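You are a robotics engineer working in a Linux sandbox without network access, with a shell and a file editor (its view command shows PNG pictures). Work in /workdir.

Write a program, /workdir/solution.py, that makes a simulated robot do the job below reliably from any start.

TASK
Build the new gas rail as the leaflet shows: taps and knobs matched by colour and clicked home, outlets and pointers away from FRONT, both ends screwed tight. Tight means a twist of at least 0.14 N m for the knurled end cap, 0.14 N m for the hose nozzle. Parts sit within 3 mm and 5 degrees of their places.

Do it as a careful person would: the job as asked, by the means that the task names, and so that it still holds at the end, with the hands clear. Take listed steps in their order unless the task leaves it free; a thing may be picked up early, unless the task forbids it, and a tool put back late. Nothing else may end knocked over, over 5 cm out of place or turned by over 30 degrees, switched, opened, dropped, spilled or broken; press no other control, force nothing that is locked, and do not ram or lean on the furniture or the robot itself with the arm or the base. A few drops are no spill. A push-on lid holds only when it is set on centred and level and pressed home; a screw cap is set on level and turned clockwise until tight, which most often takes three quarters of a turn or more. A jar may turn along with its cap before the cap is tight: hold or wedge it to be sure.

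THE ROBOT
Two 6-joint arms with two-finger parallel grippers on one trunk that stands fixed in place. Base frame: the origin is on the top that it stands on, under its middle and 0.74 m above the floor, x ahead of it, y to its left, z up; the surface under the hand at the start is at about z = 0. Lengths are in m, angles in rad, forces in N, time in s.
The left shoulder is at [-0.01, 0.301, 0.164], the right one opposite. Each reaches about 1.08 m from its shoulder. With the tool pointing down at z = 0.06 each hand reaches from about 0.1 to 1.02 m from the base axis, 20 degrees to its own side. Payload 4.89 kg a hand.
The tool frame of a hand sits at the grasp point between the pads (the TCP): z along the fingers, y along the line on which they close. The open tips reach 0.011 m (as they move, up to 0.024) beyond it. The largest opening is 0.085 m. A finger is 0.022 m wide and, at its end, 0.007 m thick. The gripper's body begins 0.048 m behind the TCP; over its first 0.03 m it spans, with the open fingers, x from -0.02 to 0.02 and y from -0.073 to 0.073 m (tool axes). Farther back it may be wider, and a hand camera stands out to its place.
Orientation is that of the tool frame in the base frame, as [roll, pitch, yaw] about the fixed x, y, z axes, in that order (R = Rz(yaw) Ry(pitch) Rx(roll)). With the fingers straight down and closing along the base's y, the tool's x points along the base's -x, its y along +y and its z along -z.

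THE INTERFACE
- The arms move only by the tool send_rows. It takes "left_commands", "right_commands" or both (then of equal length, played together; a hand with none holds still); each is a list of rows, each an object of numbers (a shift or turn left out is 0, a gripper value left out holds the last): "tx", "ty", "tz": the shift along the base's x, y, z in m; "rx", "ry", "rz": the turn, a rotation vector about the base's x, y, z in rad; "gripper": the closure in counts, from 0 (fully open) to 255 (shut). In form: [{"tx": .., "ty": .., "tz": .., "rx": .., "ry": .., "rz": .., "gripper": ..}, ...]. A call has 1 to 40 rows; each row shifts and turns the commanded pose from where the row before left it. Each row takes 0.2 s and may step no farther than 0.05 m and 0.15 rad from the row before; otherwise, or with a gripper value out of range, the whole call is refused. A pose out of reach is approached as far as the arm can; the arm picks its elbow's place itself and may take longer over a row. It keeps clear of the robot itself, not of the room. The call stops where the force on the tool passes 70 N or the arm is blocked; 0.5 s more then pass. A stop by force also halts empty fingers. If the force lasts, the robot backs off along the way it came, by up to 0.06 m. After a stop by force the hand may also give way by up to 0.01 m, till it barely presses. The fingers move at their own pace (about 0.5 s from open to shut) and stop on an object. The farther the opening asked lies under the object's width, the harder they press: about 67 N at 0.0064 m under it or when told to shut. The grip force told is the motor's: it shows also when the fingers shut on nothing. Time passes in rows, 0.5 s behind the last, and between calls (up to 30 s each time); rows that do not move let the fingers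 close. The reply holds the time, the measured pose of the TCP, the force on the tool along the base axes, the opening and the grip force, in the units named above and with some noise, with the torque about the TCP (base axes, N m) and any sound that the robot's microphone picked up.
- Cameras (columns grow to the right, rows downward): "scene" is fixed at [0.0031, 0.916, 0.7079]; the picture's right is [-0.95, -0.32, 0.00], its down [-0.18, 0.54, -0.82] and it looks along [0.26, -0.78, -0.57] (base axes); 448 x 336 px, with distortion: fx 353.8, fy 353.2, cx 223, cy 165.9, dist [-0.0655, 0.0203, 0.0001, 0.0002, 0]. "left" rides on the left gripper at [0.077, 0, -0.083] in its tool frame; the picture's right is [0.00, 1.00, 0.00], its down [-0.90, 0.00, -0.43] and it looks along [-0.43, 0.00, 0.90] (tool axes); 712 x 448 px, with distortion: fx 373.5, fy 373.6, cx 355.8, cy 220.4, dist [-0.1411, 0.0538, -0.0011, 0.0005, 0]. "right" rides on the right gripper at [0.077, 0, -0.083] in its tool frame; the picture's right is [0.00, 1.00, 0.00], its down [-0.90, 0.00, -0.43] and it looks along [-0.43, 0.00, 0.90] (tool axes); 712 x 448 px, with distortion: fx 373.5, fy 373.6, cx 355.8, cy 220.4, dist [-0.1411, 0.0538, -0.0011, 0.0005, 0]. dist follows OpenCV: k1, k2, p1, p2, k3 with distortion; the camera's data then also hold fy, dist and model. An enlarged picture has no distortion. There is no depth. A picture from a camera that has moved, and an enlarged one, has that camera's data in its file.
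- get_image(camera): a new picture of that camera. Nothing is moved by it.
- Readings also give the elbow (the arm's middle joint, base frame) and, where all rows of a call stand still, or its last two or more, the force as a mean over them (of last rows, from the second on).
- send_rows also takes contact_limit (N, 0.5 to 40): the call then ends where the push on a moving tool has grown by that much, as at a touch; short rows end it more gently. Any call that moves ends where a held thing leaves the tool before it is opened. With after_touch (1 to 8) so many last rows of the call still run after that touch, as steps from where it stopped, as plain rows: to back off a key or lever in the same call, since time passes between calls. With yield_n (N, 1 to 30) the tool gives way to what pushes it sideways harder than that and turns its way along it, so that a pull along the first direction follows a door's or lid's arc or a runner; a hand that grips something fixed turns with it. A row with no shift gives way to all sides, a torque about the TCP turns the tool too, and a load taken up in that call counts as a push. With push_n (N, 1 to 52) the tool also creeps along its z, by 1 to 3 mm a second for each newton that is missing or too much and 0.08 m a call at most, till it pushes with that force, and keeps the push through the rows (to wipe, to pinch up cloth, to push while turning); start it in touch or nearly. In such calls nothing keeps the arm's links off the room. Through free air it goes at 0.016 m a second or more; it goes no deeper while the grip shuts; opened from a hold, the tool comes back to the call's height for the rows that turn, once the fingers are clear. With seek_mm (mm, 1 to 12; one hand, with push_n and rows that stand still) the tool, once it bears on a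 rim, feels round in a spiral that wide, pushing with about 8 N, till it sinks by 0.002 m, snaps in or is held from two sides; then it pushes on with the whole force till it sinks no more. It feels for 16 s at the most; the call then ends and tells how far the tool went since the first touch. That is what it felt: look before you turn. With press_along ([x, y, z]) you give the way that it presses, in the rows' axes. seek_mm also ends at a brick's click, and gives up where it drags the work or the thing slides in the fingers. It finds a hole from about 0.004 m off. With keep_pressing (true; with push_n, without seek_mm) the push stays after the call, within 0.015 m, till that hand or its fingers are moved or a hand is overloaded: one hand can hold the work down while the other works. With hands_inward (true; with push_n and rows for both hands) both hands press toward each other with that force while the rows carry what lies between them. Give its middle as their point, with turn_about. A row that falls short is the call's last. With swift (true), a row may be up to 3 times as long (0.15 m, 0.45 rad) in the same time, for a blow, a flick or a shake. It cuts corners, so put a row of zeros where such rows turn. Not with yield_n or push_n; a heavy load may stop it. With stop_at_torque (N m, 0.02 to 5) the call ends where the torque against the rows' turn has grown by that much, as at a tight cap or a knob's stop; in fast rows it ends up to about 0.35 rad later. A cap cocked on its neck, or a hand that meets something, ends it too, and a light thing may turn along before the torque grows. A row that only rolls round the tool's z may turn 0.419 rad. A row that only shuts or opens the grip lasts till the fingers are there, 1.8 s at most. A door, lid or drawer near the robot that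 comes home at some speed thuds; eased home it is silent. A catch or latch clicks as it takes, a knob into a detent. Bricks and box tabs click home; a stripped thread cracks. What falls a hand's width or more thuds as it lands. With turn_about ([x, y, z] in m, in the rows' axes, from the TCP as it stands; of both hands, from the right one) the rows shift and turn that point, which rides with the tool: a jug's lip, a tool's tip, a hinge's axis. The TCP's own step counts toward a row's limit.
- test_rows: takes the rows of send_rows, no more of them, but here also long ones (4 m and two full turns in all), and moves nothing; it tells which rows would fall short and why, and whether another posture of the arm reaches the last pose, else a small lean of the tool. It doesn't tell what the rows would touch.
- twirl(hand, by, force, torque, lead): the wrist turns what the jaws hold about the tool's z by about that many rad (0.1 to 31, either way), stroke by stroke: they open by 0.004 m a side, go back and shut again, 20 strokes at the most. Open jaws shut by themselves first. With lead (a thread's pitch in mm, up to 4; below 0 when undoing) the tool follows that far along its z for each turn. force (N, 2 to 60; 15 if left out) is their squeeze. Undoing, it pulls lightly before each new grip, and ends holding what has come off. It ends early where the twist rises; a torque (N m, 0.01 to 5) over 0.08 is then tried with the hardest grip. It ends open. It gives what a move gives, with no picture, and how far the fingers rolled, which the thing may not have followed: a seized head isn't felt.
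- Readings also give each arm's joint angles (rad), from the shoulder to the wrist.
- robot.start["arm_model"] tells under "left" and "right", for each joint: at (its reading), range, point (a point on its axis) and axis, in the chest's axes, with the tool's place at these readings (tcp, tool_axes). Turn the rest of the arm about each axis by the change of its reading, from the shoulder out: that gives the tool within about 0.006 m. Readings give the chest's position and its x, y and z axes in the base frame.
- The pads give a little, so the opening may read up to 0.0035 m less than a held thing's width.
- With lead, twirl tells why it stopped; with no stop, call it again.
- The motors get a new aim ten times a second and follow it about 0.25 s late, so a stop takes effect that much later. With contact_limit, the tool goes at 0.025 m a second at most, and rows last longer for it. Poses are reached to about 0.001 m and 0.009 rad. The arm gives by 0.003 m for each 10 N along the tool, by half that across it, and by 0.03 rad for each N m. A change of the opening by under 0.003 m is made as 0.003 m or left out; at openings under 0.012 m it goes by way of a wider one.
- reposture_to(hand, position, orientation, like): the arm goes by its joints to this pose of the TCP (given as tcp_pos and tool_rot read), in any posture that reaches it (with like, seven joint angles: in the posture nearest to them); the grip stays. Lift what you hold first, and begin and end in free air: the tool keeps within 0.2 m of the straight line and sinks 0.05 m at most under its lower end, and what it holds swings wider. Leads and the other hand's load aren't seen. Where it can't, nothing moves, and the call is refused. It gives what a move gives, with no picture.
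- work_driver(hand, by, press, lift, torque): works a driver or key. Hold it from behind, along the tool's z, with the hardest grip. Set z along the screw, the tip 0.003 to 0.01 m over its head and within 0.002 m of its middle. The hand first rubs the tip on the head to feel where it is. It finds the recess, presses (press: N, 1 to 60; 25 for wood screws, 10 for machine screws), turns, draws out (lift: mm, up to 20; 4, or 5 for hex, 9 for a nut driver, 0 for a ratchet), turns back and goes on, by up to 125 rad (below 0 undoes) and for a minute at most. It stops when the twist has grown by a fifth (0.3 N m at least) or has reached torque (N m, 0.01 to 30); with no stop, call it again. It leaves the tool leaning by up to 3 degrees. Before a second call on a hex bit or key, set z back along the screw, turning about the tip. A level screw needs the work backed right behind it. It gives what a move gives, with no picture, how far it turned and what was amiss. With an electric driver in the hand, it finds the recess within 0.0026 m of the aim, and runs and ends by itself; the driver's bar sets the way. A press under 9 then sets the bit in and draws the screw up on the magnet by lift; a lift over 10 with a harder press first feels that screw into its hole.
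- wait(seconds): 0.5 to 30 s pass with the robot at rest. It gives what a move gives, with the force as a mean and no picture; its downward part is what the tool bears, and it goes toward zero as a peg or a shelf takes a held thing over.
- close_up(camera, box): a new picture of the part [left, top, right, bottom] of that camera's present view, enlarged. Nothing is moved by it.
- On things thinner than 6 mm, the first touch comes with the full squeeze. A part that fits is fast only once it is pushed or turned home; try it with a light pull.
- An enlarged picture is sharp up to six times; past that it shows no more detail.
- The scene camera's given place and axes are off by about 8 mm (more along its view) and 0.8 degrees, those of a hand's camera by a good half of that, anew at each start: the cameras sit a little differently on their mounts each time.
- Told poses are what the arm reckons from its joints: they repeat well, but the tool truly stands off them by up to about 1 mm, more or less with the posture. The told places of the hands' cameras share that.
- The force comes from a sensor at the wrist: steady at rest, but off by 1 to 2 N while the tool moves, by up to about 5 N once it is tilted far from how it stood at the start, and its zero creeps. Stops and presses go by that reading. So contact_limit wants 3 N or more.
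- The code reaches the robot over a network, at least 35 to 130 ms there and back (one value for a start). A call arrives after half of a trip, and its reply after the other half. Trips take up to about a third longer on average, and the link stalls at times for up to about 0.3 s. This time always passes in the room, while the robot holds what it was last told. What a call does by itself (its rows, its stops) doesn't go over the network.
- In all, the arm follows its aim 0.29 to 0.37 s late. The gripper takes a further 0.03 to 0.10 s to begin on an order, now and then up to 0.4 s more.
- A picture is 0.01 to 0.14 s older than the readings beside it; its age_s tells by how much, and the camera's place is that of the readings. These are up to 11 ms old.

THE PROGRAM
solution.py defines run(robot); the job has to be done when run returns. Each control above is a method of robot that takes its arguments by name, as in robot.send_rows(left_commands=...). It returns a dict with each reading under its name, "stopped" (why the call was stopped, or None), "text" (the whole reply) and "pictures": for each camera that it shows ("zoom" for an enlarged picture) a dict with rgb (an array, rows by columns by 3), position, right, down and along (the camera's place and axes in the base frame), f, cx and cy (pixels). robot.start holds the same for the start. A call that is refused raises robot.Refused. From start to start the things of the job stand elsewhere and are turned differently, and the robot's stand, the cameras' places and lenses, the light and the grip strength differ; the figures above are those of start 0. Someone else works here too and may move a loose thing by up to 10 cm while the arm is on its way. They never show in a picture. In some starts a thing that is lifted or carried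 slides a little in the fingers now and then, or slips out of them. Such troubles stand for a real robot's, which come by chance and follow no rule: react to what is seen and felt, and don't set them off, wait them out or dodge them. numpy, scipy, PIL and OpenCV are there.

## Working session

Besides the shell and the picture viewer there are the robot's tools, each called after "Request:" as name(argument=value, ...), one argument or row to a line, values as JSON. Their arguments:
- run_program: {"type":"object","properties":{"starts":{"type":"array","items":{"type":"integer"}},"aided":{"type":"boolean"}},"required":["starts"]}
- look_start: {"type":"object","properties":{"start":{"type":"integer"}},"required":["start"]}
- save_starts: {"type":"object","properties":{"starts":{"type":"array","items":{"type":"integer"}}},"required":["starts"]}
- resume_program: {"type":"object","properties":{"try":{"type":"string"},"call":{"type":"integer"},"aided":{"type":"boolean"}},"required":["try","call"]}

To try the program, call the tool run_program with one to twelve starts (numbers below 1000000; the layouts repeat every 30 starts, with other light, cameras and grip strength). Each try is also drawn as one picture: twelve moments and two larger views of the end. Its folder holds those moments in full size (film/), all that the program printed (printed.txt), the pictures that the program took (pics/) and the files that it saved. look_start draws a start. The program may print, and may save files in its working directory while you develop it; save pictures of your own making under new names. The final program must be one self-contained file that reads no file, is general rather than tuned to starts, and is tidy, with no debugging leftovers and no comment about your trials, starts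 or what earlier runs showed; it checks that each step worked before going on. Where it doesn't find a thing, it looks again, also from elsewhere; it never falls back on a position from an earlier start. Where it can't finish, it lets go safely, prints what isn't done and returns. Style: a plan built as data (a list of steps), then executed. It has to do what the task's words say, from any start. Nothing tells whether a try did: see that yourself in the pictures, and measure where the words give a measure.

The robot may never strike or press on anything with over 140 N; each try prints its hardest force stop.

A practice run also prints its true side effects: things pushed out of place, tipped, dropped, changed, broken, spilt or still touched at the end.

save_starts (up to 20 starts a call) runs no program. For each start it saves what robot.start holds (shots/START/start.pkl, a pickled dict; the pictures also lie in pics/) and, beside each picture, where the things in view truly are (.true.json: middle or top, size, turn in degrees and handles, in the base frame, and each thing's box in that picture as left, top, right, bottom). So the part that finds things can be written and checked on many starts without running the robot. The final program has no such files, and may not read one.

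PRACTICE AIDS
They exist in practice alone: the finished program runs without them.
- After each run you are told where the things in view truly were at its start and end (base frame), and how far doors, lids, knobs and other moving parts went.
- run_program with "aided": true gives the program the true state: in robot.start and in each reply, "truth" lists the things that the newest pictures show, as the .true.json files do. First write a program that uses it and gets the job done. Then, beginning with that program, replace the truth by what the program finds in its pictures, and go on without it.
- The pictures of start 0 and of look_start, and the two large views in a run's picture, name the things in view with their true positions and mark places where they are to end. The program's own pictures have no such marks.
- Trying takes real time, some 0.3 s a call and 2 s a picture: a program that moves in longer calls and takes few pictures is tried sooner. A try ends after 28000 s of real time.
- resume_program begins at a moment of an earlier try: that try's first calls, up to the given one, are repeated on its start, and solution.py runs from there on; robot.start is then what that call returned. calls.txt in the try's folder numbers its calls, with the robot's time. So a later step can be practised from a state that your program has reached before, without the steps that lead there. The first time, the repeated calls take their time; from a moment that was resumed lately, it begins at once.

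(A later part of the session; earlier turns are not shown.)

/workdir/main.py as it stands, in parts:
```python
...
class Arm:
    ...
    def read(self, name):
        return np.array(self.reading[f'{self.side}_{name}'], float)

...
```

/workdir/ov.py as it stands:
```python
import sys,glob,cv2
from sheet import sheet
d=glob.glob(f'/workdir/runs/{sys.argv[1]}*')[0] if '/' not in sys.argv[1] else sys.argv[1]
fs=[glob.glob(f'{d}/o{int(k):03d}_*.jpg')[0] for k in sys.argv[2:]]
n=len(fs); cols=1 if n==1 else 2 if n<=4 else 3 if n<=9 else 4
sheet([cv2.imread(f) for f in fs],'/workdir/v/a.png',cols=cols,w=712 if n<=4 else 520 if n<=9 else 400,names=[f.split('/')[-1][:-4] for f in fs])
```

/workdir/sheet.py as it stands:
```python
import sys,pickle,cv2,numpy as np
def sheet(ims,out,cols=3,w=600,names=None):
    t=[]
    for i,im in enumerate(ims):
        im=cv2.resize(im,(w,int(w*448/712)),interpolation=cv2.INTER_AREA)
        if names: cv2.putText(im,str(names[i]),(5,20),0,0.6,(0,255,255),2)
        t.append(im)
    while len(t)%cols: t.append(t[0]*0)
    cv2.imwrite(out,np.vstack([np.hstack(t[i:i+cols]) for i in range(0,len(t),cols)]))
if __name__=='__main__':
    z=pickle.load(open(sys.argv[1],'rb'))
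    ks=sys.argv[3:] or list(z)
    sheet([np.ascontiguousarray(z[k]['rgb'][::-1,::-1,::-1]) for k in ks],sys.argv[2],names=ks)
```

```bash
cd /workdir; grep -v ' \. [lr] ' runs/016_start0/log.txt | cut -c1-190 | sed -n 1,200p
```

```text
   0.0 #0  == set_up right
   7.5 #5   RAIL 0.23 [371.3  85.9  -0. ] [-0.2  0.6 -0. ] 179.90 o001 0.2s
   7.5 #5   RAIL 0.59 [371.3  85.5  -0. ] [-0.2  0.2 -0. ] -0.10  0.1s
  20.0 #14   CAL 4 [372.5  81.2   0. ] tilt0 z>-160 x>0 0.09 [-4.   2.1 -0.7] [ 0.1 -0.  -0.1] 1.3s
  20.0 #14  == scan [  50. -220.]
  26.1 #18   ID blue knob 0.76 [ 443.5 -238.6   20. ] tilt0 z>-13 x>19 4 o002 TRUE small contro [-1.5 -1.4  5. ] y-70.0 t0 0.7s
  26.1 #19   ID ignition switch 0.66 [ 341.7 -128.1   17.5] tilt0 z>179 x>1 1 o003 TRUE ignition swi [-0.7 -1.9  0.5] y61.0 t0 0.7s
  26.1 #20   ID green knob 0.78 [ 363.3 -238.7   20. ] tilt0 z>-102 x>-35 8 o004 TRUE medium contr [-1.3 -1.3  5. ] y-125.0 t0 1.1s
  26.1 #21   ID ignition switch 0.69 [ 511.  -179.3   17.5] tilt0 z>-60 x>-0 1 o005 TRUE ignition swi [-1.  -1.7  0.5] y-104.0 t0 1.0s
  26.1 #22   ID white knob 0.79 [ 283.4 -238.4   20. ] tilt0 z>85 x>11 4 o006 TRUE large contro [-1.4 -1.6  5. ] y-80.0 t0 0.7s
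  26.1 #23   ID end cap 0.29 [402.  -74.5  35. ] tilt0 z>105 x>0 1 o007 JUNK 0.5s
  26.1 #24   ID end cap 0.14 [358.1 -61.9  37.3] tilt93 z>-90 x>-91 1 o008 JUNK 0.7s
  26.1 #25   ID end cap 0.13 [564.7  -6.4  12. ] tilt175 z>47 x>-62 1 o009 JUNK 0.8s
  26.1 #25  == scan [ -80. -200.]
  35.5 #29   ID ignition switch 0.66 [  73.9 -207.1    5.5] tilt0 z>-167 x>-1 1 o010 TRUE ignition swi [-0.9 -0.9  0.5] y-154.0 t0 0.8s
  35.5 #30   ID end cap 0.19 [379.9 -62.2  35. ] tilt0 z>89 x>0 4 o011 JUNK 2.0s
  35.5 #31   ID end cap 0.25 [341.3 -76.3  37.6] tilt95 z>-180 x>-180 4 o012 JUNK 2.3s
  35.5 #32   ID end cap 0.08 [ 247.  -339.7   11. ] tilt0 z>-63 x>-0 4 o013 JUNK 2.2s
  35.5 #33   ID end cap 0.11 [362.4 -26.5  35. ] tilt0 z>-3 x>-0 4 o014 JUNK 2.4s
  35.5 #34   ID end cap 0.14 [ 29.8 -24.9  12.8] tilt90 z>-16 x>-158 1 o015 JUNK 0.5s
  35.5 #34  == set_up left
  53.4 #39   RAIL 0.50 [376.6  75.    0.1] [0.1 0.5 0.1] -0.24  0.1s
  53.4 #39   RAIL 0.24 [376.6  75.6   0.1] [0.1 1.1 0.1] 179.78 o016 0.1s
  53.4 #39   RAIL 0.14 [ 380.1 -376.7   -0. ] [ 6.6 -1.7 -0. ] -90.43 o017 0.1s
  53.4 #39   RAIL 0.46 [ 378.9 -376.8   -0. ] [ 5.4 -1.8 -0. ] 89.58  0.1s
  65.1 #48   CAL 4 [372.3  80.7   0. ] tilt0 z>-166 x>-0 0.13 [ 4.6 -3.8  1.8] [ 0.1  0.2 -0.1] 1.1s
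  65.1 #48  == scan [ 50. 100.]
  71.0 #52   ID end cap 0.53 [437.  455.2  23. ] tilt0 z>-36 x>0 1 o018 TRUE knurled end  [-1.  -1.2 -0. ] y124.0 t0 0.5s
  71.0 #53   ID white tap 0.64 [283.3 330.9  40. ] tilt0 z>-24 x>90 4 o019 TRUE large gas ta [-1.3  7.1  7. ] y0.0 t0 1.5s
  71.0 #54   ID end cap 0.25 [401.5 -56.3  35. ] tilt0 z>-8 x>-0 4 o020 JUNK 2.1s
  71.0 #55   ID hose nozzle 0.49 [505.2 206.4  25.3] tilt90 z>-51 x>124 4 o021 TRUE hose nozzle [  6.8 -12.4   0.7] y-52.0 t90 1.6s
  71.0 #56   ID end cap 0.18 [400.2 230.8  35. ] tilt0 z>-148 x>1 1 o022 JUNK 0.6s
  71.0 #57   ID end cap 0.22 [368.8 232.8  36.8] tilt90 z>81 x>-110 1 o023 JUNK 0.8s
  71.0 #58   ID green tap 0.62 [363.1 330.9  40. ] tilt0 z>-23 x>90 4 o024 TRUE medium gas t [-1.1  7.1  7. ] y0.0 t0 1.6s
  71.0 #59   ID blue tap 0.67 [443.2 331.2  40. ] tilt0 z>-30 x>90 4 o025 TRUE small gas ta [-1.2  6.8  7. ] y0.0 t0 1.8s
  71.0 #60   ID end cap 0.11 [348.2 -57.8  36.9] tilt90 z>-175 x>6 1 o026 JUNK 0.7s
  71.0 #61   ID white tap 0.06 [444.5 314.7  40. ] tilt0 z>-57 x>89 5 o027 TRUE small gas ta [-2.5 23.3  7. ] y0.0 t0 5.5s
  71.0 #62   ID white tap 0.03 [377.1 323.9  42.1] tilt88 z>-15 x>-132 5 o028 TRUE medium gas t [-15.1  14.1   4.9] y0.0 t0 4.7s
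  71.0 #63   ID end cap 0.06 [382.6 344.9  40.8] tilt90 z>-162 x>-160 1 o029 TRUE medium gas t [-20.6  -6.9   6.2] y0.0 t0 0.6s
  71.0 #63  == scan [ 50. 370.]
  97.1 #67   ID end cap 0.14 [401.5 244.4  35. ] tilt0 z>-25 x>0 1 o030 JUNK 0.7s
  97.1 #68   ID end cap 0.16 [349.5 244.7  35. ] tilt0 z>101 x>-0 1 o031 JUNK 0.8s
  97.1 #69   ID white tap 0.06 [279.7 355.   40. ] tilt0 z>-30 x>-72 4 o032 TRUE large gas ta [  2.3 -17.    7. ] y0.0 t0 4.9s
  97.1 #70   ID green tap 0.11 [450.8 355.6  40. ] tilt0 z>-12 x>-103 4 o033 TRUE small gas ta [ -8.8 -17.6   7. ] y0.0 t0 5.6s
  97.1 #71   ID white tap 0.10 [354.9 344.6  41.7] tilt90 z>175 x>83 4 o034 TRUE medium gas t [ 7.1 -6.6  5.3] y0.0 t0 5.4s
  97.1 #72   ID end cap 0.11 [309.6 562.3  12.9] tilt91 z>-161 x>-162 1 o035 JUNK 0.5s
  97.1 #73   ID white tap 0.05 [380.8 346.   40. ] tilt0 z>46 x>178 5 o036 TRUE medium gas t [-18.8  -8.    7. ] y0.0 t0 4.8s
  97.1 #74   ID ignition switch 0.21 [424.7 558.   14.7] tilt89 z>29 x>-152 1 o037 JUNK 0.9s
  97.1 #75   ID end cap 0.09 [245.5 492.3  13.3] tilt93 z>-90 x>-90 1 o038 JUNK 0.8s
  97.1 #76   ID end cap 0.07 [376.1 326.6  40.8] tilt90 z>-93 x>89 1 o039 TRUE medium gas t [-14.1  11.4   6.2] y0.0 t0 0.5s
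  97.1 #76  == put_on hose nozzle
  97.1 #77   GRIP hose nozzle left cost 2.3 lean 10 slant 80 open 43 tool [507.2 204.   43.5] hold [ 0.  -0.  18.5] [0.98, 0.0, -0.18] goal [272.   81.7  24. ] 1.6s
 131.5 #80   ID hose nozzle 0.54 [504.1 206.4  25.2] tilt90 z>-53 x>112 1 o040 TRUE hose nozzle [  7.9 -12.4   0.8] y-52.0 t90 0.7s
 131.5 #81   GRIP hose nozzle left cost 2.2 lean 10 slant 80 open 43 tool [506.2 203.7  44.9] hold [-0.  0. 20.] [0.98, -0.0, -0.18] goal [272.   81.7  24. ] 1.7s
 140.1 #85   == set_down 
 143.8 #88  !! Setback: the hose nozzle slipped out of the fingers
 143.8 #88  == recover
 144.9 #89   == scan [80.  83.8]
 149.0 #93    ID hose nozzle 0.25 [472.  241.7  25.7] tilt93 z>59 x>58 4 o041 TRUE hose nozzle [ 5.   9.3 -1.7] y-47.0 t107 3.0s
 149.0 #94    ID end cap 0.27 [402.6 -57.8  35. ] tilt0 z>175 x>1 4 o042 JUNK 2.2s
 149.0 #95    ID end cap 0.21 [402.5 229.5  35. ] tilt0 z>-134 x>-0 1 o043 JUNK 0.5s
 149.0 #96    ID end cap 0.23 [369.1 230.6  35. ] tilt0 z>-63 x>-0 5 o044 JUNK 5.1s
 149.0 #97    ID end cap 0.13 [446.4 315.   41.1] tilt88 z>1 x>-178 5 o045 TRUE small gas ta [-4.4 23.   5.9] y0.0 t0 5.2s
 149.0 #98    ID end cap 0.07 [350.6 -56.9  35. ] tilt0 z>128 x>-0 1 o046 JUNK 0.8s
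 149.0 #99    ID white tap 0.03 [379.  318.2  41.3] tilt89 z>14 x>104 5 o047 TRUE medium gas t [-17.   19.8   5.7] y0.0 t0 4.6s
 149.0 #99  == put_on hose nozzle
 149.0 #100   GRIP hose nozzle left cost 2.4 lean 30 slant 63 open 43 tool [478.5 252.6  39.8] hold [-4.   0.  18.5] [0.89, 0.0, -0.45] goal [372.2 -59.3  74. ] 0.2s
 177.7 #103   ID hose nozzle 0.15 [468.8 242.1  25.4] tilt89 z>52 x>-127 1 o048 TRUE hose nozzle [ 8.2  8.9 -1.4] y-47.0 t107 0.4s
 177.7 #103  !! Setback: the hose nozzle is not where it was seen
 177.7 #103  == recover
 177.7 #103   == scan [ 80.  171.4]
 184.1 #107    ID hose nozzle 0.25 [471.4 242.   25.7] tilt93 z>59 x>59 4 o049 TRUE hose nozzle [ 5.6  9.  -1.7] y-47.0 t107 2.4s
 184.1 #108    ID end cap 0.35 [368.6 227.7  37.2] tilt93 z>91 x>92 1 o050 JUNK 0.8s
 184.1 #109    ID end cap 0.25 [402.8 234.4  35. ] tilt0 z>-114 x>-1 1 o051 JUNK 0.5s
 184.1 #110    ID end cap 0.08 [379.1 315.6  41.9] tilt97 z>-90 x>-90 1 o052 TRUE medium gas t [-17.1  22.4   5.1] y0.0 t0 0.5s
 184.1 #111    ID end cap 0.11 [444.  317.4  41.2] tilt88 z>-0 x>-180 1 o053 TRUE small gas ta [-2.  20.6  5.8] y0.0 t0 0.6s
 184.1 #111  == put_on hose nozzle
 184.1 #112   GRIP hose nozzle left cost 2.3 lean 30 slant 63 open 43 tool [477.9 252.9  39.7] hold [-4.   0.  18.5] [0.89, 0.0, -0.46] goal [372.2 -59.3  74. ] 0.2s
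 195.7 #115   ID hose nozzle 0.22 [470.8 240.4  25.7] tilt93 z>60 x>58 1 o054 TRUE hose nozzle [ 6.2 10.6 -1.7] y-47.0 t107 0.4s
 195.7 #116   GRIP hose nozzle left cost 2.2 lean 30 slant 63 open 43 tool [477.2 251.4  39.7] hold [-4.   0.  18.5] [0.89, 0.0, -0.46] goal [372.2 -59.3  74. ] 0.2s
 202.4 #120   == insert hose nozzle
 209.0 #124    RAIL 0.71 [372.7  79.8  -0. ] [ 0.4 -0.9 -0. ] -0.09  0.2s
 209.0 #125    FIT check_load hose nozzle 0.59 d [-0.3  0.1 -3.9] [ -0.  -11.6  -0. ] o055
 228.2 #137  == screw hose nozzle
 228.2 #137   == regrip hose nozzle
 236.3 #142    RAIL 0.82 [372.   80.6   0. ] [-0.8  0.7  0. ] -0.05  0.1s
 236.3 #143    FIT examine hose nozzle 0.59 d [-0.1  0.2  5.4] [ 0.6  0.2 -0. ] o056
 287.6 #166  == inspect hose nozzle
 291.6 #171   RAIL 0.82 [372.4  80.6  -0. ] [ 0.4  0.  -0. ] -0.01  0.1s
 291.6 #172   FIT examine hose nozzle 0.54 d [-0.2 -0.  -1.2] [0.8 0.5 0.6] o057
 291.6 #172  == put_on end cap
 291.6 #173   GRIP end cap left cost 0.4 lean 0 slant 0 open 42 tool [437.  455.2  38.5] hold [ 0.   0.  15.5] [0.0, -0.0, -1.0] goal [372.4 220.6  74. ] 0.2s
 297.4 #176   ID end cap 0.54 [435.7 455.1  23. ] tilt0 z>-173 x>-1 1 o058 TRUE knurled end  [ 0.3 -1.1 -0. ] y124.0 t0 0.3s
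 297.4 #177   GRIP end cap left cost 0.4 lean 0 slant 0 open 42 tool [435.7 455.1  38.5] hold [-0.   0.  15.5] [0.0, -0.0, -1.0] goal [372.4 220.6  74. ] 0.3s
 303.8 #181   == insert end cap
 308.0 #185    RAIL 0.81 [371.8  80.8   0.1] [-0.6  0.2  0.1] -0.20  0.1s
 308.0 #186    FIT check_load end cap 0.62 d [ 2.3  0.5 -2.2] [0.  0.2 0. ] o059
 324.4 #196  == screw end cap
 324.4 #196   == regrip end cap
 328.3 #201    RAIL 0.76 [371.8  80.4   0. ] [-0.1 -0.3 -0. ] -0.20  0.1s
 328.3 #202    FIT examine end cap 0.66 d [-0.4  0.3  5.5] [0.1 0.3 0.4] o060
 381.2 #224  == inspect end cap
 385.1 #229   RAIL 0.77 [371.7  80.8  -0. ] [-0.   0.4 -0. ] -0.20  0.1s
 385.1 #230   FIT examine end cap 0.65 d [-0.4  0.1 -0.2] [-0.2  0.3  0.5] o061
 385.1 #230  == put_on blue tap
 385.1 #231   GRIP blue tap left cost 0.3 lean 0 slant 0 open 40 tool [443.2 331.2  55.5] hold [-0.  -0.  15.5] [0.0, 0.0, -1.0] goal [372.  155.8  84. ] 0.2s
 390.4 #234   ID blue tap 0.70 [442.  330.8  40. ] tilt0 z>-113 x>90 3 o062 TRUE small gas ta [-0.   7.2  7. ] y0.0 t0 0.8s
 390.4 #235   GRIP blue tap left cost 0.3 lean 0 slant 0 open 40 tool [442.  330.8  55.5] hold [-0.  -0.  15.5] [0.0, 0.0, -1.0] goal [372.  155.8  84. ] 0.2s
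 396.9 #239   == insert blue tap
 403.6 #243    RAIL 0.77 [371.8  80.6   0. ] [ 0.1 -0.3  0.1] -0.00  0.1s
 403.6 #244    FIT check_load blue tap 0.71 d [ 1.1  0.3 -0.4] [0.1 0.2 0. ] o063
 417.5 #251  == click blue tap
 428.6 #263  == inspect blue tap
 433.1 #268   RAIL 0.82 [372.   80.6  -0. ] [ 0.2  0.1 -0. ] 0.02  0.1s
 433.1 #269   FIT examine blue tap 0.75 d [-0.4  0.3  0.5] [-0.1  0.4 -0. ] o064
 433.1 #269  == put_on green tap
 433.1 #270   GRIP green tap left cost 0.6 lean 0 slant 0 open 41 tool [363.1 330.9  55.5] hold [ 0.  -0.  15.5] [0.0, -0.0, -1.0] goal [372.   80.6  84. ] 0.2s
 439.5 #273   ID green tap 0.68 [361.8 330.6  40. ] tilt0 z>-140 x>90 3 o065 TRUE medium gas t [0.2 7.4 7. ] y0.0 t0 0.8s
 439.5 #274   GRIP green tap left cost 0.6 lean 0 slant 0 open 41 tool [361.8 330.6  55.5] hold [-0.   0.  15.5] [0.0, 0.0, -1.0] goal [372.   80.6  84. ] 0.2s
 446.1 #278   == insert green tap
 452.7 #282    RAIL 0.75 [372.1  80.9  -0.1] [ 0.1  0.3 -0.1] 0.02  0.1s
 452.7 #283    FIT check_load green tap 0.71 d [ 0.3  0.4 -0.1] [ 0.1 -0.5  0. ] o066
 462.6 #290  == click green tap
 471.9 #300  == inspect green tap
 476.4 #305   RAIL 0.82 [372.2  80.8  -0.1] [ 0.1 -0.1  0. ] 0.06  0.1s
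 476.4 #306   FIT examine green tap 0.70 d [-0.3  0.3  0.2] [0.2 0.4 0.2] o067
 476.4 #306  == put_on white tap
 481.3 #309   GRIP white tap right cost 0.8 lean 0 slant 0 open 42 tool [283.3 330.9  54. ] hold [-0.  0. 14.] [0.0, -0.0, -1.0] goal [372.3   5.8  83.9] 0.2s
 489.1 #312   ID white tap 0.66 [283.4 330.8  40. ] tilt0 z>-36 x>90 3 o068 TRUE large gas ta [-1.4  7.2  7. ] y0.0 t0 0.8s
 489.1 #313   GRIP white tap right cost 0.3 lean 0 slant 0 open 42 tool [283.4 330.8  54. ] hold [-0. -0. 14.] [0.0, 0.0, -1.0] goal [372.3   5.8  83.9] 0.2s
 495.5 #317   == insert white tap
 502.9 #321    RAIL 0.79 [372.7  81.2  -0. ] [0.5 0.4 0. ] 0.16  0.1s
 502.9 #322    FIT check_load white tap 0.69 d [ 0.4  0.1 -0.7] [ 0.1 -0.9  0. ] o069
 519.9 #331  == click white tap
 531.0 #343  == inspect white tap
 535.5 #348   RAIL 0.81 [372.6  81.6  -0. ] [-0.2  0.4 -0. ] 0.16  0.1s
 535.5 #349   FIT examine white tap 0.62 d [-0.4 -0.1  0.3] [0.8 0.7 0.8] o070
 535.5 #349  == put_on ignition switch
 535.5 #350   GRIP ignition switch right cost 0.6 lean 0 slant 0 open 46 tool [ 511.  -179.3   37.5] hold [-0. -0. 20.] [-0.0, -0.0, -1.0] goal [372.3 156.6 108. ] 0.3s
 539.3 #353   ID ignition switch 0.66 [ 511.4 -179.9   17.5] tilt0 z>16 x>1 1 o071 TRUE ignition swi [-1.4 -1.1  0.5] y-104.0 t0 1.0s
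 539.3 #354   GRIP ignition switch right cost 0.6 lean 0 slant 0 open 46 tool [ 511.4 -179.9   37.5] hold [ 0. -0. 20.] [-0.0, -0.0, -1.0] goal [372.3 156.6 108. ] 0.3s
 546.1 #358   == insert ignition switch
 550.6 #362    RAIL 0.82 [373.   81.1  -0. ] [ 0.5 -0.6 -0. ] 0.19  0.1s
 550.6 #363    FIT check_load ignition switch 0.69 d [ 0.4  0.1 -1. ] [ 0.  -5.8  0. ] o072
 562.4 #371  == inspect ignition switch
 566.3 #376   RAIL 0.81 [372.7  81.3  -0.1] [-0.3  0.3 -0. ] 0.18  0.1s
 566.3 #377   FIT examine ignition switch 0.67 d [-0.3 -0.   2.5] [ 0.2 -0.9  0.1] o073
 566.3 #377  == put_on ignition switch
 566.3 #378   GRIP ignition switch right cost 0.6 lean 0 slant 0 open 46 tool [ 341.7 -128.1   37.5] hold [ 0.  0. 20.] [0.0, 0.0, -1.0] goal [372.7  81.3 107.9] 0.3s
 572.3 #381   ID ignition switch 0.72 [ 341.6 -129.    17.5] tilt0 z>-117 x>0 1 o074 TRUE ignition swi [-0.6 -1.   0.5] y61.0 t0 0.7s
 572.3 #382   GRIP ignition switch right cost 0.6 lean 0 slant 0 open 46 tool [ 341.6 -129.    37.5] hold [ 0. -0. 20.] [-0.0, 0.0, -1.0] goal [372.7  81.3 107.9] 0.3s
 579.2 #386   == insert ignition switch
 585.1 #390    RAIL 0.81 [372.6  81.6   0. ] [-0.2  0.2  0.1] 0.18  0.1s
 585.1 #391    FIT check_load ignition switch 0.68 d [ 0.1  0.2 -1.5] [ 0.  -1.4  0. ] o075
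 595.9 #398  == inspect ignition switch
 599.8 #403   RAIL 0.82 [372.6  81.6  -0. ] [ 0.   0.1 -0. ] 0.18  0.1s
 599.8 #404   FIT examine ignition switch 0.65 d [-0.3  0.   1.3] [-0.  -1.1  0.2] o076
 599.8 #404  == put_on ignition switch
 605.8 #407    oracle left hand would fall short: row 18, 19, 20, 21, 22 (row 18: the arm would meet the other arm; short by 0.018 m and 0.017 rad; no clear posture reaches the last pose fro
 605.8 #408    oracle left hand would fall short: row 18, 19, 20, 21, 22 (row 18: the arm would meet the other arm; short by 0.015 m and 0.017 rad; no clear posture reaches the last pose fro
 605.8 #409    oracle left hand would fall short: row 18, 19, 20, 21, 22 (row 18: the arm would meet the other arm; short by 0.016 m and 0.017 rad; no clear posture reaches the last pose fro
 605.8 #410    oracle left hand would fall short: row 19, 20, 21, 22 (row 19: the arm would meet the other arm; short by 0.053 m and 0.105 rad; no clear posture reaches the last pose from he
 605.8 #411    oracle left hand would fall short: row 18, 19, 20, 21, 22 (row 18: the arm would meet the other arm; short by 0.014 m and 0.017 rad; no clear posture reaches the last pose fro
 605.8 #412    oracle left hand would fall short: row 19, 20, 21, 22 (row 19: the arm would meet the other arm; short by 0.043 m and 0.087 rad; no clear posture reaches the last pose from he
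 605.8 #413    oracle left hand would fall short: row 18, 19, 20, 21, 22 (row 18: the arm would meet the other arm; short by 0.006 m and 0.0 rad; no clear posture reaches the last pose from 
 605.8 #414    oracle left hand would fall short: row 19, 20, 21, 22 (row 19: the arm would meet the other arm; short by 0.054 m and 0.035 rad; no clear posture reaches the last pose from he
 605.8 #415    oracle left hand would fall short: row 20, 21, 22, 23 (row 20: the arm would meet the other arm; short by 0.046 m and 0.157 rad; no clear posture reaches the last pose from he
 605.8 #416    oracle left hand would fall short: row 21, 22, 23, 24, 25 (row 21: the arm would meet the other arm; short by 0.012 m and 0.035 rad; no clear posture reaches the last pose fro
 605.8 #417    oracle left hand would fall short: row 22, 23, 24, 25, 26 (row 22: the arm would meet the other arm; short by 0.038 m and 0.035 rad; no clear posture reaches the last pose fro
 605.8 #418    oracle left hand would fall short: row 23, 24, 25, 26, 27 (row 23: the arm would meet the other arm; short by 0.027 m and 0.105 rad; no clear posture reaches the last pose fro
 605.8 #419    oracle left hand would fall short: row 24, 25, 26, 27, 28 (row 24: the arm would meet the other arm; short by 0.031 m and 0.035 rad; no clear posture reaches the last pose fro
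 605.8 #420    oracle left hand would fall short: row 25, 26, 27, 28, 29 (row 25: the arm would meet the other arm; short by 0.042 m and 0.175 rad; no clear posture reaches the last pose fro
 605.8 #421    oracle left hand would fall short: row 26, 27, 28, 29, 30 (row 26: the arm would meet the other arm; short by 0.022 m and 0.035 rad; no clear posture reaches the last pose fro
 605.8 #422   GRIP ignition switch right cost 1.5 lean 20 slant 20 open 46 tool [  74.8 -203.6   27.1] hold [-4.  -0.  21.5] [0.34, -0.0, -0.94] goal [372.8   6.6 108. ] 1.3s
 613.5 #425   ID ignition switch 0.71 [  74.  -206.9    5.5] tilt0 z>83 x>1 1 o077 TRUE ignition swi [-1.  -1.1  0.5] y-154.0 t0 0.5s
 619.9 #428    oracle left hand would fall short: row 18, 19, 20, 21, 22 (row 18: the arm would meet the other arm; short by 0.017 m and 0.017 rad; no clear posture reaches the last pose fro
 619.9 #429    oracle left hand would fall short: row 18, 19, 20, 21, 22 (row 18: the arm would meet the other arm; short by 0.015 m and 0.017 rad; no clear posture reaches the last pose fro
 619.9 #430    oracle left hand would fall short: row 18, 19, 20, 21, 22 (row 18: the arm would meet the other arm; short by 0.015 m and 0.017 rad; no clear posture reaches the last pose fro
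 619.9 #431    oracle left hand would fall short: row 19, 20, 21, 22 (row 19: the arm would meet the other arm; short by 0.055 m and 0.105 rad; no clear posture reaches the last pose from he
 619.9 #432    oracle left hand would fall short: row 18, 19, 20, 21, 22 (row 18: the arm would meet the other arm; short by 0.012 m and 0.017 rad; no clear posture reaches the last pose fro
 619.9 #433    oracle left hand would fall short: row 19, 20, 21, 22 (row 19: the arm would meet the other arm; short by 0.042 m and 0.087 rad; no clear posture reaches the last pose from he
 619.9 #434    oracle left hand would fall short: row 18, 19, 20, 21, 22 (row 18: the arm would meet the other arm; short by 0.004 m and 0.0 rad; no clear posture reaches the last pose from 
 619.9 #435    oracle left hand would fall short: row 19, 20, 21, 22 (row 19: the arm would meet the other arm; short by 0.053 m and 0.035 rad; no clear posture reaches the last pose from he
 619.9 #436    oracle left hand would fall short: row 19, 20, 21, 22 (row 19: the arm would meet the other arm; short by 0.042 m and 0.14 rad; no clear posture reaches the last pose from her
 619.9 #437    oracle left hand would fall short: row 21, 22, 23, 24, 25 (row 21: the arm would meet the other arm; short by 0.01 m and 0.035 rad; no clear posture reaches the last pose from
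 619.9 #438    oracle left hand would fall short: row 22, 23, 24, 25, 26 (row 22: the arm would meet the other arm; short by 0.037 m and 0.035 rad; no clear posture reaches the last pose fro
 619.9 #439    oracle left hand would fall short: row 23, 24, 25, 26, 27 (row 23: the arm would meet the other arm; short by 0.026 m and 0.105 rad; no clear posture reaches the last pose fro
 619.9 #440    oracle left hand would fall short: row 24, 25, 26, 27, 28 (row 24: the arm would meet the other arm; short by 0.029 m and 0.035 rad; no clear posture reaches the last pose fro
 619.9 #441    oracle left hand would fall short: row 25, 26, 27, 28, 29 (row 25: the arm would meet the other arm; short by 0.041 m and 0.175 rad; no clear posture reaches the last pose fro
 619.9 #442    oracle left hand would fall short: row 27, 28, 29, 30, 31 (row 27: the arm would meet the other arm; short by 0.025 m and 0.035 rad; no clear posture reaches the last pose fro
 619.9 #443   GRIP ignition switch right cost 1.5 lean 20 slant 20 open 46 tool [  74.9 -203.4   27.1] hold [-4.  -0.  21.5] [0.34, 0.0, -0.94] goal [372.8   6.6 108. ] 1.1s
 627.6 #446   ID ignition switch 0.70 [  74.  -206.8    5.5] tilt0 z>87 x>1 1 o078 TRUE ignition swi [-1.  -1.2  0.5] y-154.0 t0 0.6s
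 634.1 #449    oracle left hand would fall short: row 18, 19, 20, 21, 22 (row 18: the arm would meet the other arm; short by 0.018 m and 0.017 rad; no clear posture reaches the last pose fro
 634.1 #450    oracle left hand would fall short: row 18, 19, 20, 21, 22 (row 18: the arm would meet the other arm; short by 0.015 m and 0.017 rad; no clear posture reaches the last pose fro
 634.1 #451    oracle left hand would fall short: row 18, 19, 20, 21, 22 (row 18: the arm would meet the other arm; short by 0.015 m and 0.017 rad; no clear posture reaches the last pose fro
 634.1 #452    oracle left hand would fall short: row 19, 20, 21, 22 (row 19: the arm would meet the other arm; short by 0.055 m and 0.105 rad; no clear posture reaches the last pose from he
 634.1 #453    oracle left hand would fall short: row 18, 19, 20, 21, 22 (row 18: the arm would meet the other arm; short by 0.012 m and 0.017 rad; no clear posture reaches the last pose fro
 634.1 #454    oracle left hand would fall short: row 19, 20, 21, 22 (row 19: the arm would meet the other arm; short by 0.042 m and 0.087 rad; no clear posture reaches the last pose from he
 634.1 #455    oracle left hand would fall short: row 18, 19, 20, 21, 22 (row 18: the arm would meet the other arm; short by 0.004 m and 0.0 rad; no clear posture reaches the last pose from 
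 634.1 #456    oracle left hand would fall short: row 19, 20, 21, 22 (row 19: the arm would meet the other arm; short by 0.053 m and 0.035 rad; no clear posture reaches the last pose from he
```

```bash
cd /workdir; python ov.py 016_start19 8 12 25 38 47 50 58 70 73
```

```text
(no output)
```

View /workdir/v/a.png

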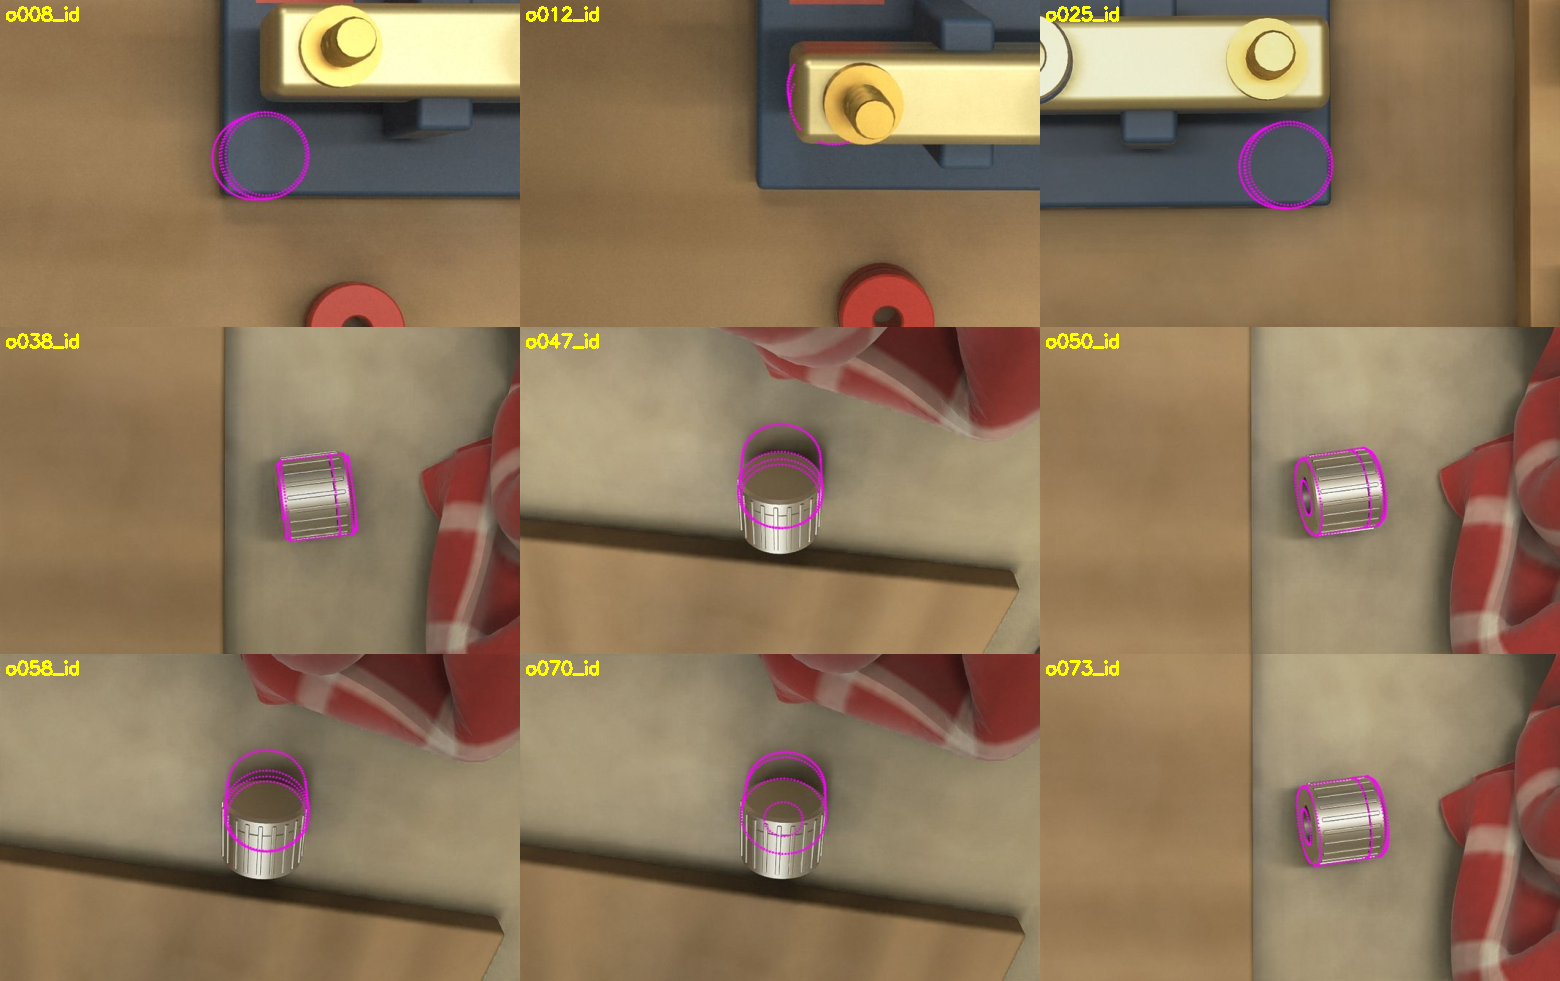

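```bash
cd /workdir; cat > rep.py <<'EOF'
"""Short report of run logs: python rep.py 016"""
import sys,glob,re
import numpy as np
for d in sorted(sum((glob.glob(f'/workdir/runs/{a}*') for a in sys.argv[1:]),[])):
    try: L=open(d+'/log.txt').read().split('\n')
    except Exception: print(d,'no log'); continue
    print('=====',d.split('/')[-1])
    junk=[];orc=0;seek=[];ctx=''
    for l in L:
        s=l.strip()
        if '==' in s: ctx=s.split('==')[1].strip()
        if '!!' in s or s.startswith(('File','Trace')) or re.match(r'\w+Error',s): print('  ',s[:170])
        elif ' ID ' in s:
            m=re.search(r'ID (\w+ \w+) (0\.\d\d)',s)
            if m:
                sc=float(m[2])
                if 'JUNK' in s and sc>.2: junk.append((sc,m[1],re.search(r'o\d\d\d',s)[0]))
                elif 'JUNK' not in s and .2<sc<.45: print('  ',s[:170])
        elif ' FIT ' in s:
            m=re.search(r'(0\.\d\d) d \[(.*?)\] \[(.*?)\]',s); sc=float(m[1]); dd=np.array(m[2].split(),float); rr=np.array(m[3].split(),float)
            if sc<.45 or abs(rr).max()>(9 if 'check' in s else 3) or ('check' in s and abs(dd).max()>4) or (ctx.startswith('inspect') and abs(dd).max()>2): print('  ',s[:150],'|',ctx)
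        elif ' RAIL ' in s:
            m=re.search(r'RAIL (0\.\d\d) \[.*?\] \[(.*?)\]',s)
            if not ctx.startswith('set_up') and (float(m[1])<.5 or abs(np.array(m[2].split(),float)).max()>2): print('  ',s[:120],'|',ctx)
        elif 'oracle' in s: orc+=1
        elif 'seek' in s: seek.append(s.split()[0]+' '+ctx)
    print('   junk',sorted(junk)[::-1][:4],'oracle',orc,'seek',seek)
EOF
python rep.py 016_start0 016_start2 016_start5
```

```text
===== 016_start0
   143.8 #88  !! Setback: the hose nozzle slipped out of the fingers
   149.0 #93    ID hose nozzle 0.25 [472.  241.7  25.7] tilt93 z>59 x>58 4 o041 TRUE hose nozzle [ 5.   9.3 -1.7] y-47.0 t107 3.0s
   177.7 #103  !! Setback: the hose nozzle is not where it was seen
   184.1 #107    ID hose nozzle 0.25 [471.4 242.   25.7] tilt93 z>59 x>59 4 o049 TRUE hose nozzle [ 5.6  9.  -1.7] y-47.0 t107 2.4s
   195.7 #115   ID hose nozzle 0.22 [470.8 240.4  25.7] tilt93 z>60 x>58 1 o054 TRUE hose nozzle [ 6.2 10.6 -1.7] y-47.0 t107 0.4s
   209.0 #125    FIT check_load hose nozzle 0.59 d [-0.3  0.1 -3.9] [ -0.  -11.6  -0. ] o055 | insert hose nozzle
   566.3 #377   FIT examine ignition switch 0.67 d [-0.3 -0.   2.5] [ 0.2 -0.9  0.1] o073 | inspect ignition switch
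   681.4 #509   FIT examine ignition switch 0.74 d [ 0.4 -0.5  2.8] [ 1.3 -0.1  0.2] o081 | inspect ignition switch
   801.1 #618  !! The gas rail is built.
   801.1 #618  !! cpu 132
   junk [(0.35, 'end cap', 'o050'), (0.29, 'end cap', 'o007'), (0.27, 'end cap', 'o042'), (0.25, 'end cap', 'o051')] oracle 60 seek ['221.7 insert hose nozzle', '317.7 insert end cap', '414.7 insert blue tap', '517.0 insert white tap', '707.0 insert blue knob', '782.1 insert white knob']
===== 016_start2
   154.2 #89    RAIL 0.61 [317.4  80.7  -0. ] [-3.9  0.5 -0. ] 1.43  0.2s | insert hose nozzle
   170.2 #101    RAIL 0.82 [319.8  80.2  -0. ] [ 2.4 -0.5 -0. ] 0.52  0.2s | regrip hose nozzle
   465.2 #319    RAIL 0.85 [320.7  83.5  -0. ] [0.4 3.  0. ] 0.25  0.1s | insert ignition switch
   483.9 #333   FIT examine ignition switch 0.56 d [-0.7 -0.3 -2.6] [-0.1 -0.1  0.6] o058 | inspect ignition switch
   519.7 #361   RAIL 0.79 [320.   79.8   0. ] [-0.2 -3.2  0. ] 0.26  0.1s | inspect ignition switch
   519.7 #362   FIT examine ignition switch 0.74 d [-0.1 -0.4  3. ] [1.3 0.2 0.2] o061 | inspect ignition switch
   578.2 #392    RAIL 0.77 [321.   81.9   0. ] [ 1.   2.2 -0. ] 0.21  0.1s | insert ignition switch
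   598.4 #409   FIT examine ignition switch 0.67 d [-0.3  0.2  2.4] [ 0.1 -0.9 -0. ] o065 | inspect ignition switch
   611.5 #420  !! Setback: the blue knob slipped out of the fingers
   766.4 #541  !! The gas rail is built.
   766.4 #541  !! cpu 117
   junk [(0.27, 'end cap', 'o008'), (0.23, 'end cap', 'o019'), (0.21, 'end cap', 'o015')] oracle 1 seek ['380.1 insert green tap', '432.6 insert white tap', '477.4 insert ignition switch', '513.1 insert ignition switch', '587.2 insert ignition switch', '688.4 insert green knob', '742.9 insert white knob']
===== 016_start5
   146.2 #90    RAIL 0.18 [368.7  29.3   0. ] [-4.2 -0.7  0. ] 1.79 o044 0.2s | insert hose nozzle
   150.4 #93    RAIL 0.24 [373.2  30.3   0.1] [-0.8  0.1  0.1] 179.80 o045 0.1s | insert hose nozzle
   150.4 #93    RAIL 0.17 [ 376.  -418.1    0. ] [  7.3 -20.4   0. ] -88.82 o046 0.1s | insert hose nozzle
   150.4 #93    RAIL 0.55 [ 376.1 -418.     0. ] [  7.3 -20.3   0. ] 91.28  0.1s | insert hose nozzle
   154.9 #96    RAIL 0.17 [375.3  29.9  -0. ] [ 2.  -0.3 -0.1] -0.62 o047 0.1s | insert hose nozzle
   534.6 #394    FIT check_load ignition switch 0.63 d [ 0.8 -0.2 -1.8] [ -0.  -14.5  -0. ] o071 | insert ignition switch
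   677.9 #519  !! The gas rail is built.
   677.9 #519  !! cpu 103
   junk [(0.28, 'end cap', 'o010'), (0.27, 'end cap', 'o035'), (0.25, 'end cap', 'o024'), (0.23, 'end cap', 'o025')] oracle 8 seek ['253.4 insert end cap', '346.9 insert blue tap', '442.0 insert white tap', '483.4 insert ignition switch', '542.4 insert ignition switch', '578.2 insert blue knob', '624.6 insert green knob']
```

```bash
cd /workdir; grep -n -B12 -A3 'slipped' runs/016_start0/log.txt | cut -c1-220; grep -n -B8 -A14 'slipped' runs/016_start2/log.txt | cut -c1-220
```

```text
64-  97.1 #76   ID end cap 0.07 [376.1 326.6  40.8] tilt90 z>-93 x>89 1 o039 TRUE medium gas t [-14.1  11.4   6.2] y0.0 t0 0.5s
65-  97.1 #76  == put_on hose nozzle
66-  97.1 #77   GRIP hose nozzle left cost 2.3 lean 10 slant 80 open 43 tool [507.2 204.   43.5] hold [ 0.  -0.  18.5] [0.98, 0.0, -0.18] goal [272.   81.7  24. ] 1.6s
67- 131.5 #79   . l 29 [  52.2 -248.  -177.4] 2.30 126  -> [507.3 203.8 133.3] F [0.  0.5 1. ] Tz -0.01 w 42.8 0 q 2.5  
68- 131.5 #80   ID hose nozzle 0.54 [504.1 206.4  25.2] tilt90 z>-53 x>112 1 o040 TRUE hose nozzle [  7.9 -12.4   0.8] y-52.0 t90 0.7s
69- 131.5 #81   GRIP hose nozzle left cost 2.2 lean 10 slant 80 open 43 tool [506.2 203.7  44.9] hold [-0.  0. 20.] [0.98, -0.0, -0.18] goal [272.   81.7  24. ] 1.7s
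70- 135.8 #83   . l 5 [ -1.1  -0.1 -53.4] 0.04 126  -> [506.6 203.1  80.4] F [0.3 0.4 0.2] Tz 0.0 w 42.8 0 q 2.46  
71- 138.2 #84   . l 8 [  0.    0.  -35.5] 0.00  cont=6 -> [506.5 203.6  44.7] F [0.  0.3 0.4] Tz -0.01 w 42.8 0 q 2.46  
72- 140.1 #85   . l 1 [0. 0. 0.] 0.00 255  -> [506.5 203.6  44.6] F [0.4 0.4 0.5] Tz 0.0 w 26.8 66 q 2.46  
73- 140.1 #85   == set_down 
74- 141.6 #87    . l 3 [ 0.   0.  75.4] 0.00   -> [506.4 203.9 120.6] F [ 0.   0.6 -1. ] Tz -0.01 w 26.8 66 q 2.46  
75- 143.8 #88    . l 36 [-234.4 -107.9  -56.2] 3.80   -> [452.3 165.4 123.5] F [0.3 0.2 0.4] Tz -0.02 w 0.0 52 q 1.59  the held thing left the tool
76: 143.8 #88  !! Setback: the hose nozzle slipped out of the fingers
77- 143.8 #88  == recover
78- 144.9 #89   . l 1 [0. 0. 0.] 0.00 219  -> [452.2 165.4 123.5] F [0.6 0.2 0.5] Tz -0.01 w 12.0 0 q 1.59  
79- 144.9 #89   == scan [80.  83.8]
392- 604.1 #412   . r 21 [  75.4 -265.6  -50.8] 1.57 174  -> [ 395.8 -258.4  143.2] F [0.1 0.6 0.6] Tz 0.0 w 27.6 0 q 1.38  
393- 604.1 #413   ID blue knob 0.78 [ 395.6 -259.2   20. ] tilt0 z>-98 x>-74 3 o066 TRUE small contro [0.4 0.2 5. ] y-164.0 t0 0.4s
394- 604.1 #414   GRIP blue knob right cost 0.4 lean 0 slant 0 open 27 tool [ 395.6 -259.2   53.8] hold [ 0.  -0.  33.8] [-0.0, 0.0, -1.0] goal [319.5 155.6 121.4] 0.1s
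395- 606.6 #416   . r 5 [ -0.2  -0.8 -54.4] 0.00 174  -> [ 396.1 -259.6   89. ] F [-0.1  0.5  0.5] Tz 0.01 w 27.6 0 q 1.38  
396- 608.9 #417   . r 8 [  0.    0.  -35.2] 0.00  cont=6 -> [ 395.9 -260.    53.8] F [0.  0.4 1.2] Tz 0.02 w 27.6 0 q 1.38  
397- 610.2 #418   . r 1 [0. 0. 0.] 0.00 255  -> [ 395.9 -260.    53.9] F [0.  0.5 0.8] Tz 0.02 w 10.8 61 q 1.38  
398- 610.2 #418   == insert blue knob
399- 611.5 #420    . r 2 [ 0.   0.  26.1] 0.00   -> [ 396.3 -259.    79.6] F [-0.3  0.4  0.1] Tz 0.0 w 0.0 49 q 1.38  the held thing left the tool
400: 611.5 #420  !! Setback: the blue knob slipped out of the fingers
401- 611.5 #420  == recover
402- 612.6 #421   . r 1 [0. 0. 0.] 0.00 219  -> [ 396.3 -259.    79.4] F [-0.3  0.3  0. ] Tz 0.0 w 12.0 0 q 1.38  
403- 612.6 #421   == scan [  80. -300.]
404- 616.4 #423    . r 15 [ 38.7  40.1 232.4] 1.36 0  -> [ 435.1 -219.   312.1] F [ 0.8  0.7 -0.7] Tz -0.01 w 84.7 0 q 0.12  
405- 616.4 #425    ID blue knob 0.82 [ 395.5 -258.1   20. ] tilt0 z>-99 x>-74 4 o067 TRUE small contro [ 0.5 -0.9  5. ] y-165.0 t0 0.8s
406- 616.4 #426    ID end cap 0.14 [350.8 -77.3  35. ] tilt0 z>105 x>0 4 o068 JUNK 2.2s
407- 616.4 #427    ID end cap 0.15 [299.7 -82.3  35. ] tilt0 z>82 x>-1 1 o069 JUNK 0.7s
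408- 616.4 #427  == put_on blue knob
409- 616.4 #428   GRIP blue knob right cost 0.5 lean 0 slant 0 open 27 tool [ 395.5 -258.1   53.8] hold [ 0.   0.  33.8] [-0.0, 0.0, -1.0] goal [319.5 155.6 121.4] 0.1s
410- 624.6 #430   . r 15 [ -39.6  -39.1 -168.3] 1.35 174  -> [ 395.  -257.7  144. ] F [-0.4  0.8  0.7] Tz 0.0 w 27.2 0 q 1.37  
411- 624.6 #431   ID blue knob 0.78 [ 395.1 -258.9   20. ] tilt0 z>-89 x>-75 3 o070 TRUE small contro [ 0.9 -0.1  5. ] y-165.0 t0 0.5s
412- 624.6 #432   GRIP blue knob right cost 0.4 lean 0 slant 0 open 27 tool [ 395.1 -258.9   53.8] hold [ 0.   0.  33.8] [-0.0, -0.0, -1.0] goal [319.5 155.6 121.4] 0.1s
413- 627.2 #434   . r 5 [  0.1  -1.2 -55.2] 0.02 174  -> [ 395.7 -259.5   88.4] F [-0.1  0.1  0.8] Tz 0.01 w 27.2 0 q 1.39  
414- 629.4 #435   . r 7 [  0.    0.  -34.6] 0.00  cont=6 -> [ 395.5 -259.5   54.2] F [0.  0.2 0.9] Tz 0.02 w 27.2 0 q 1.39  
```

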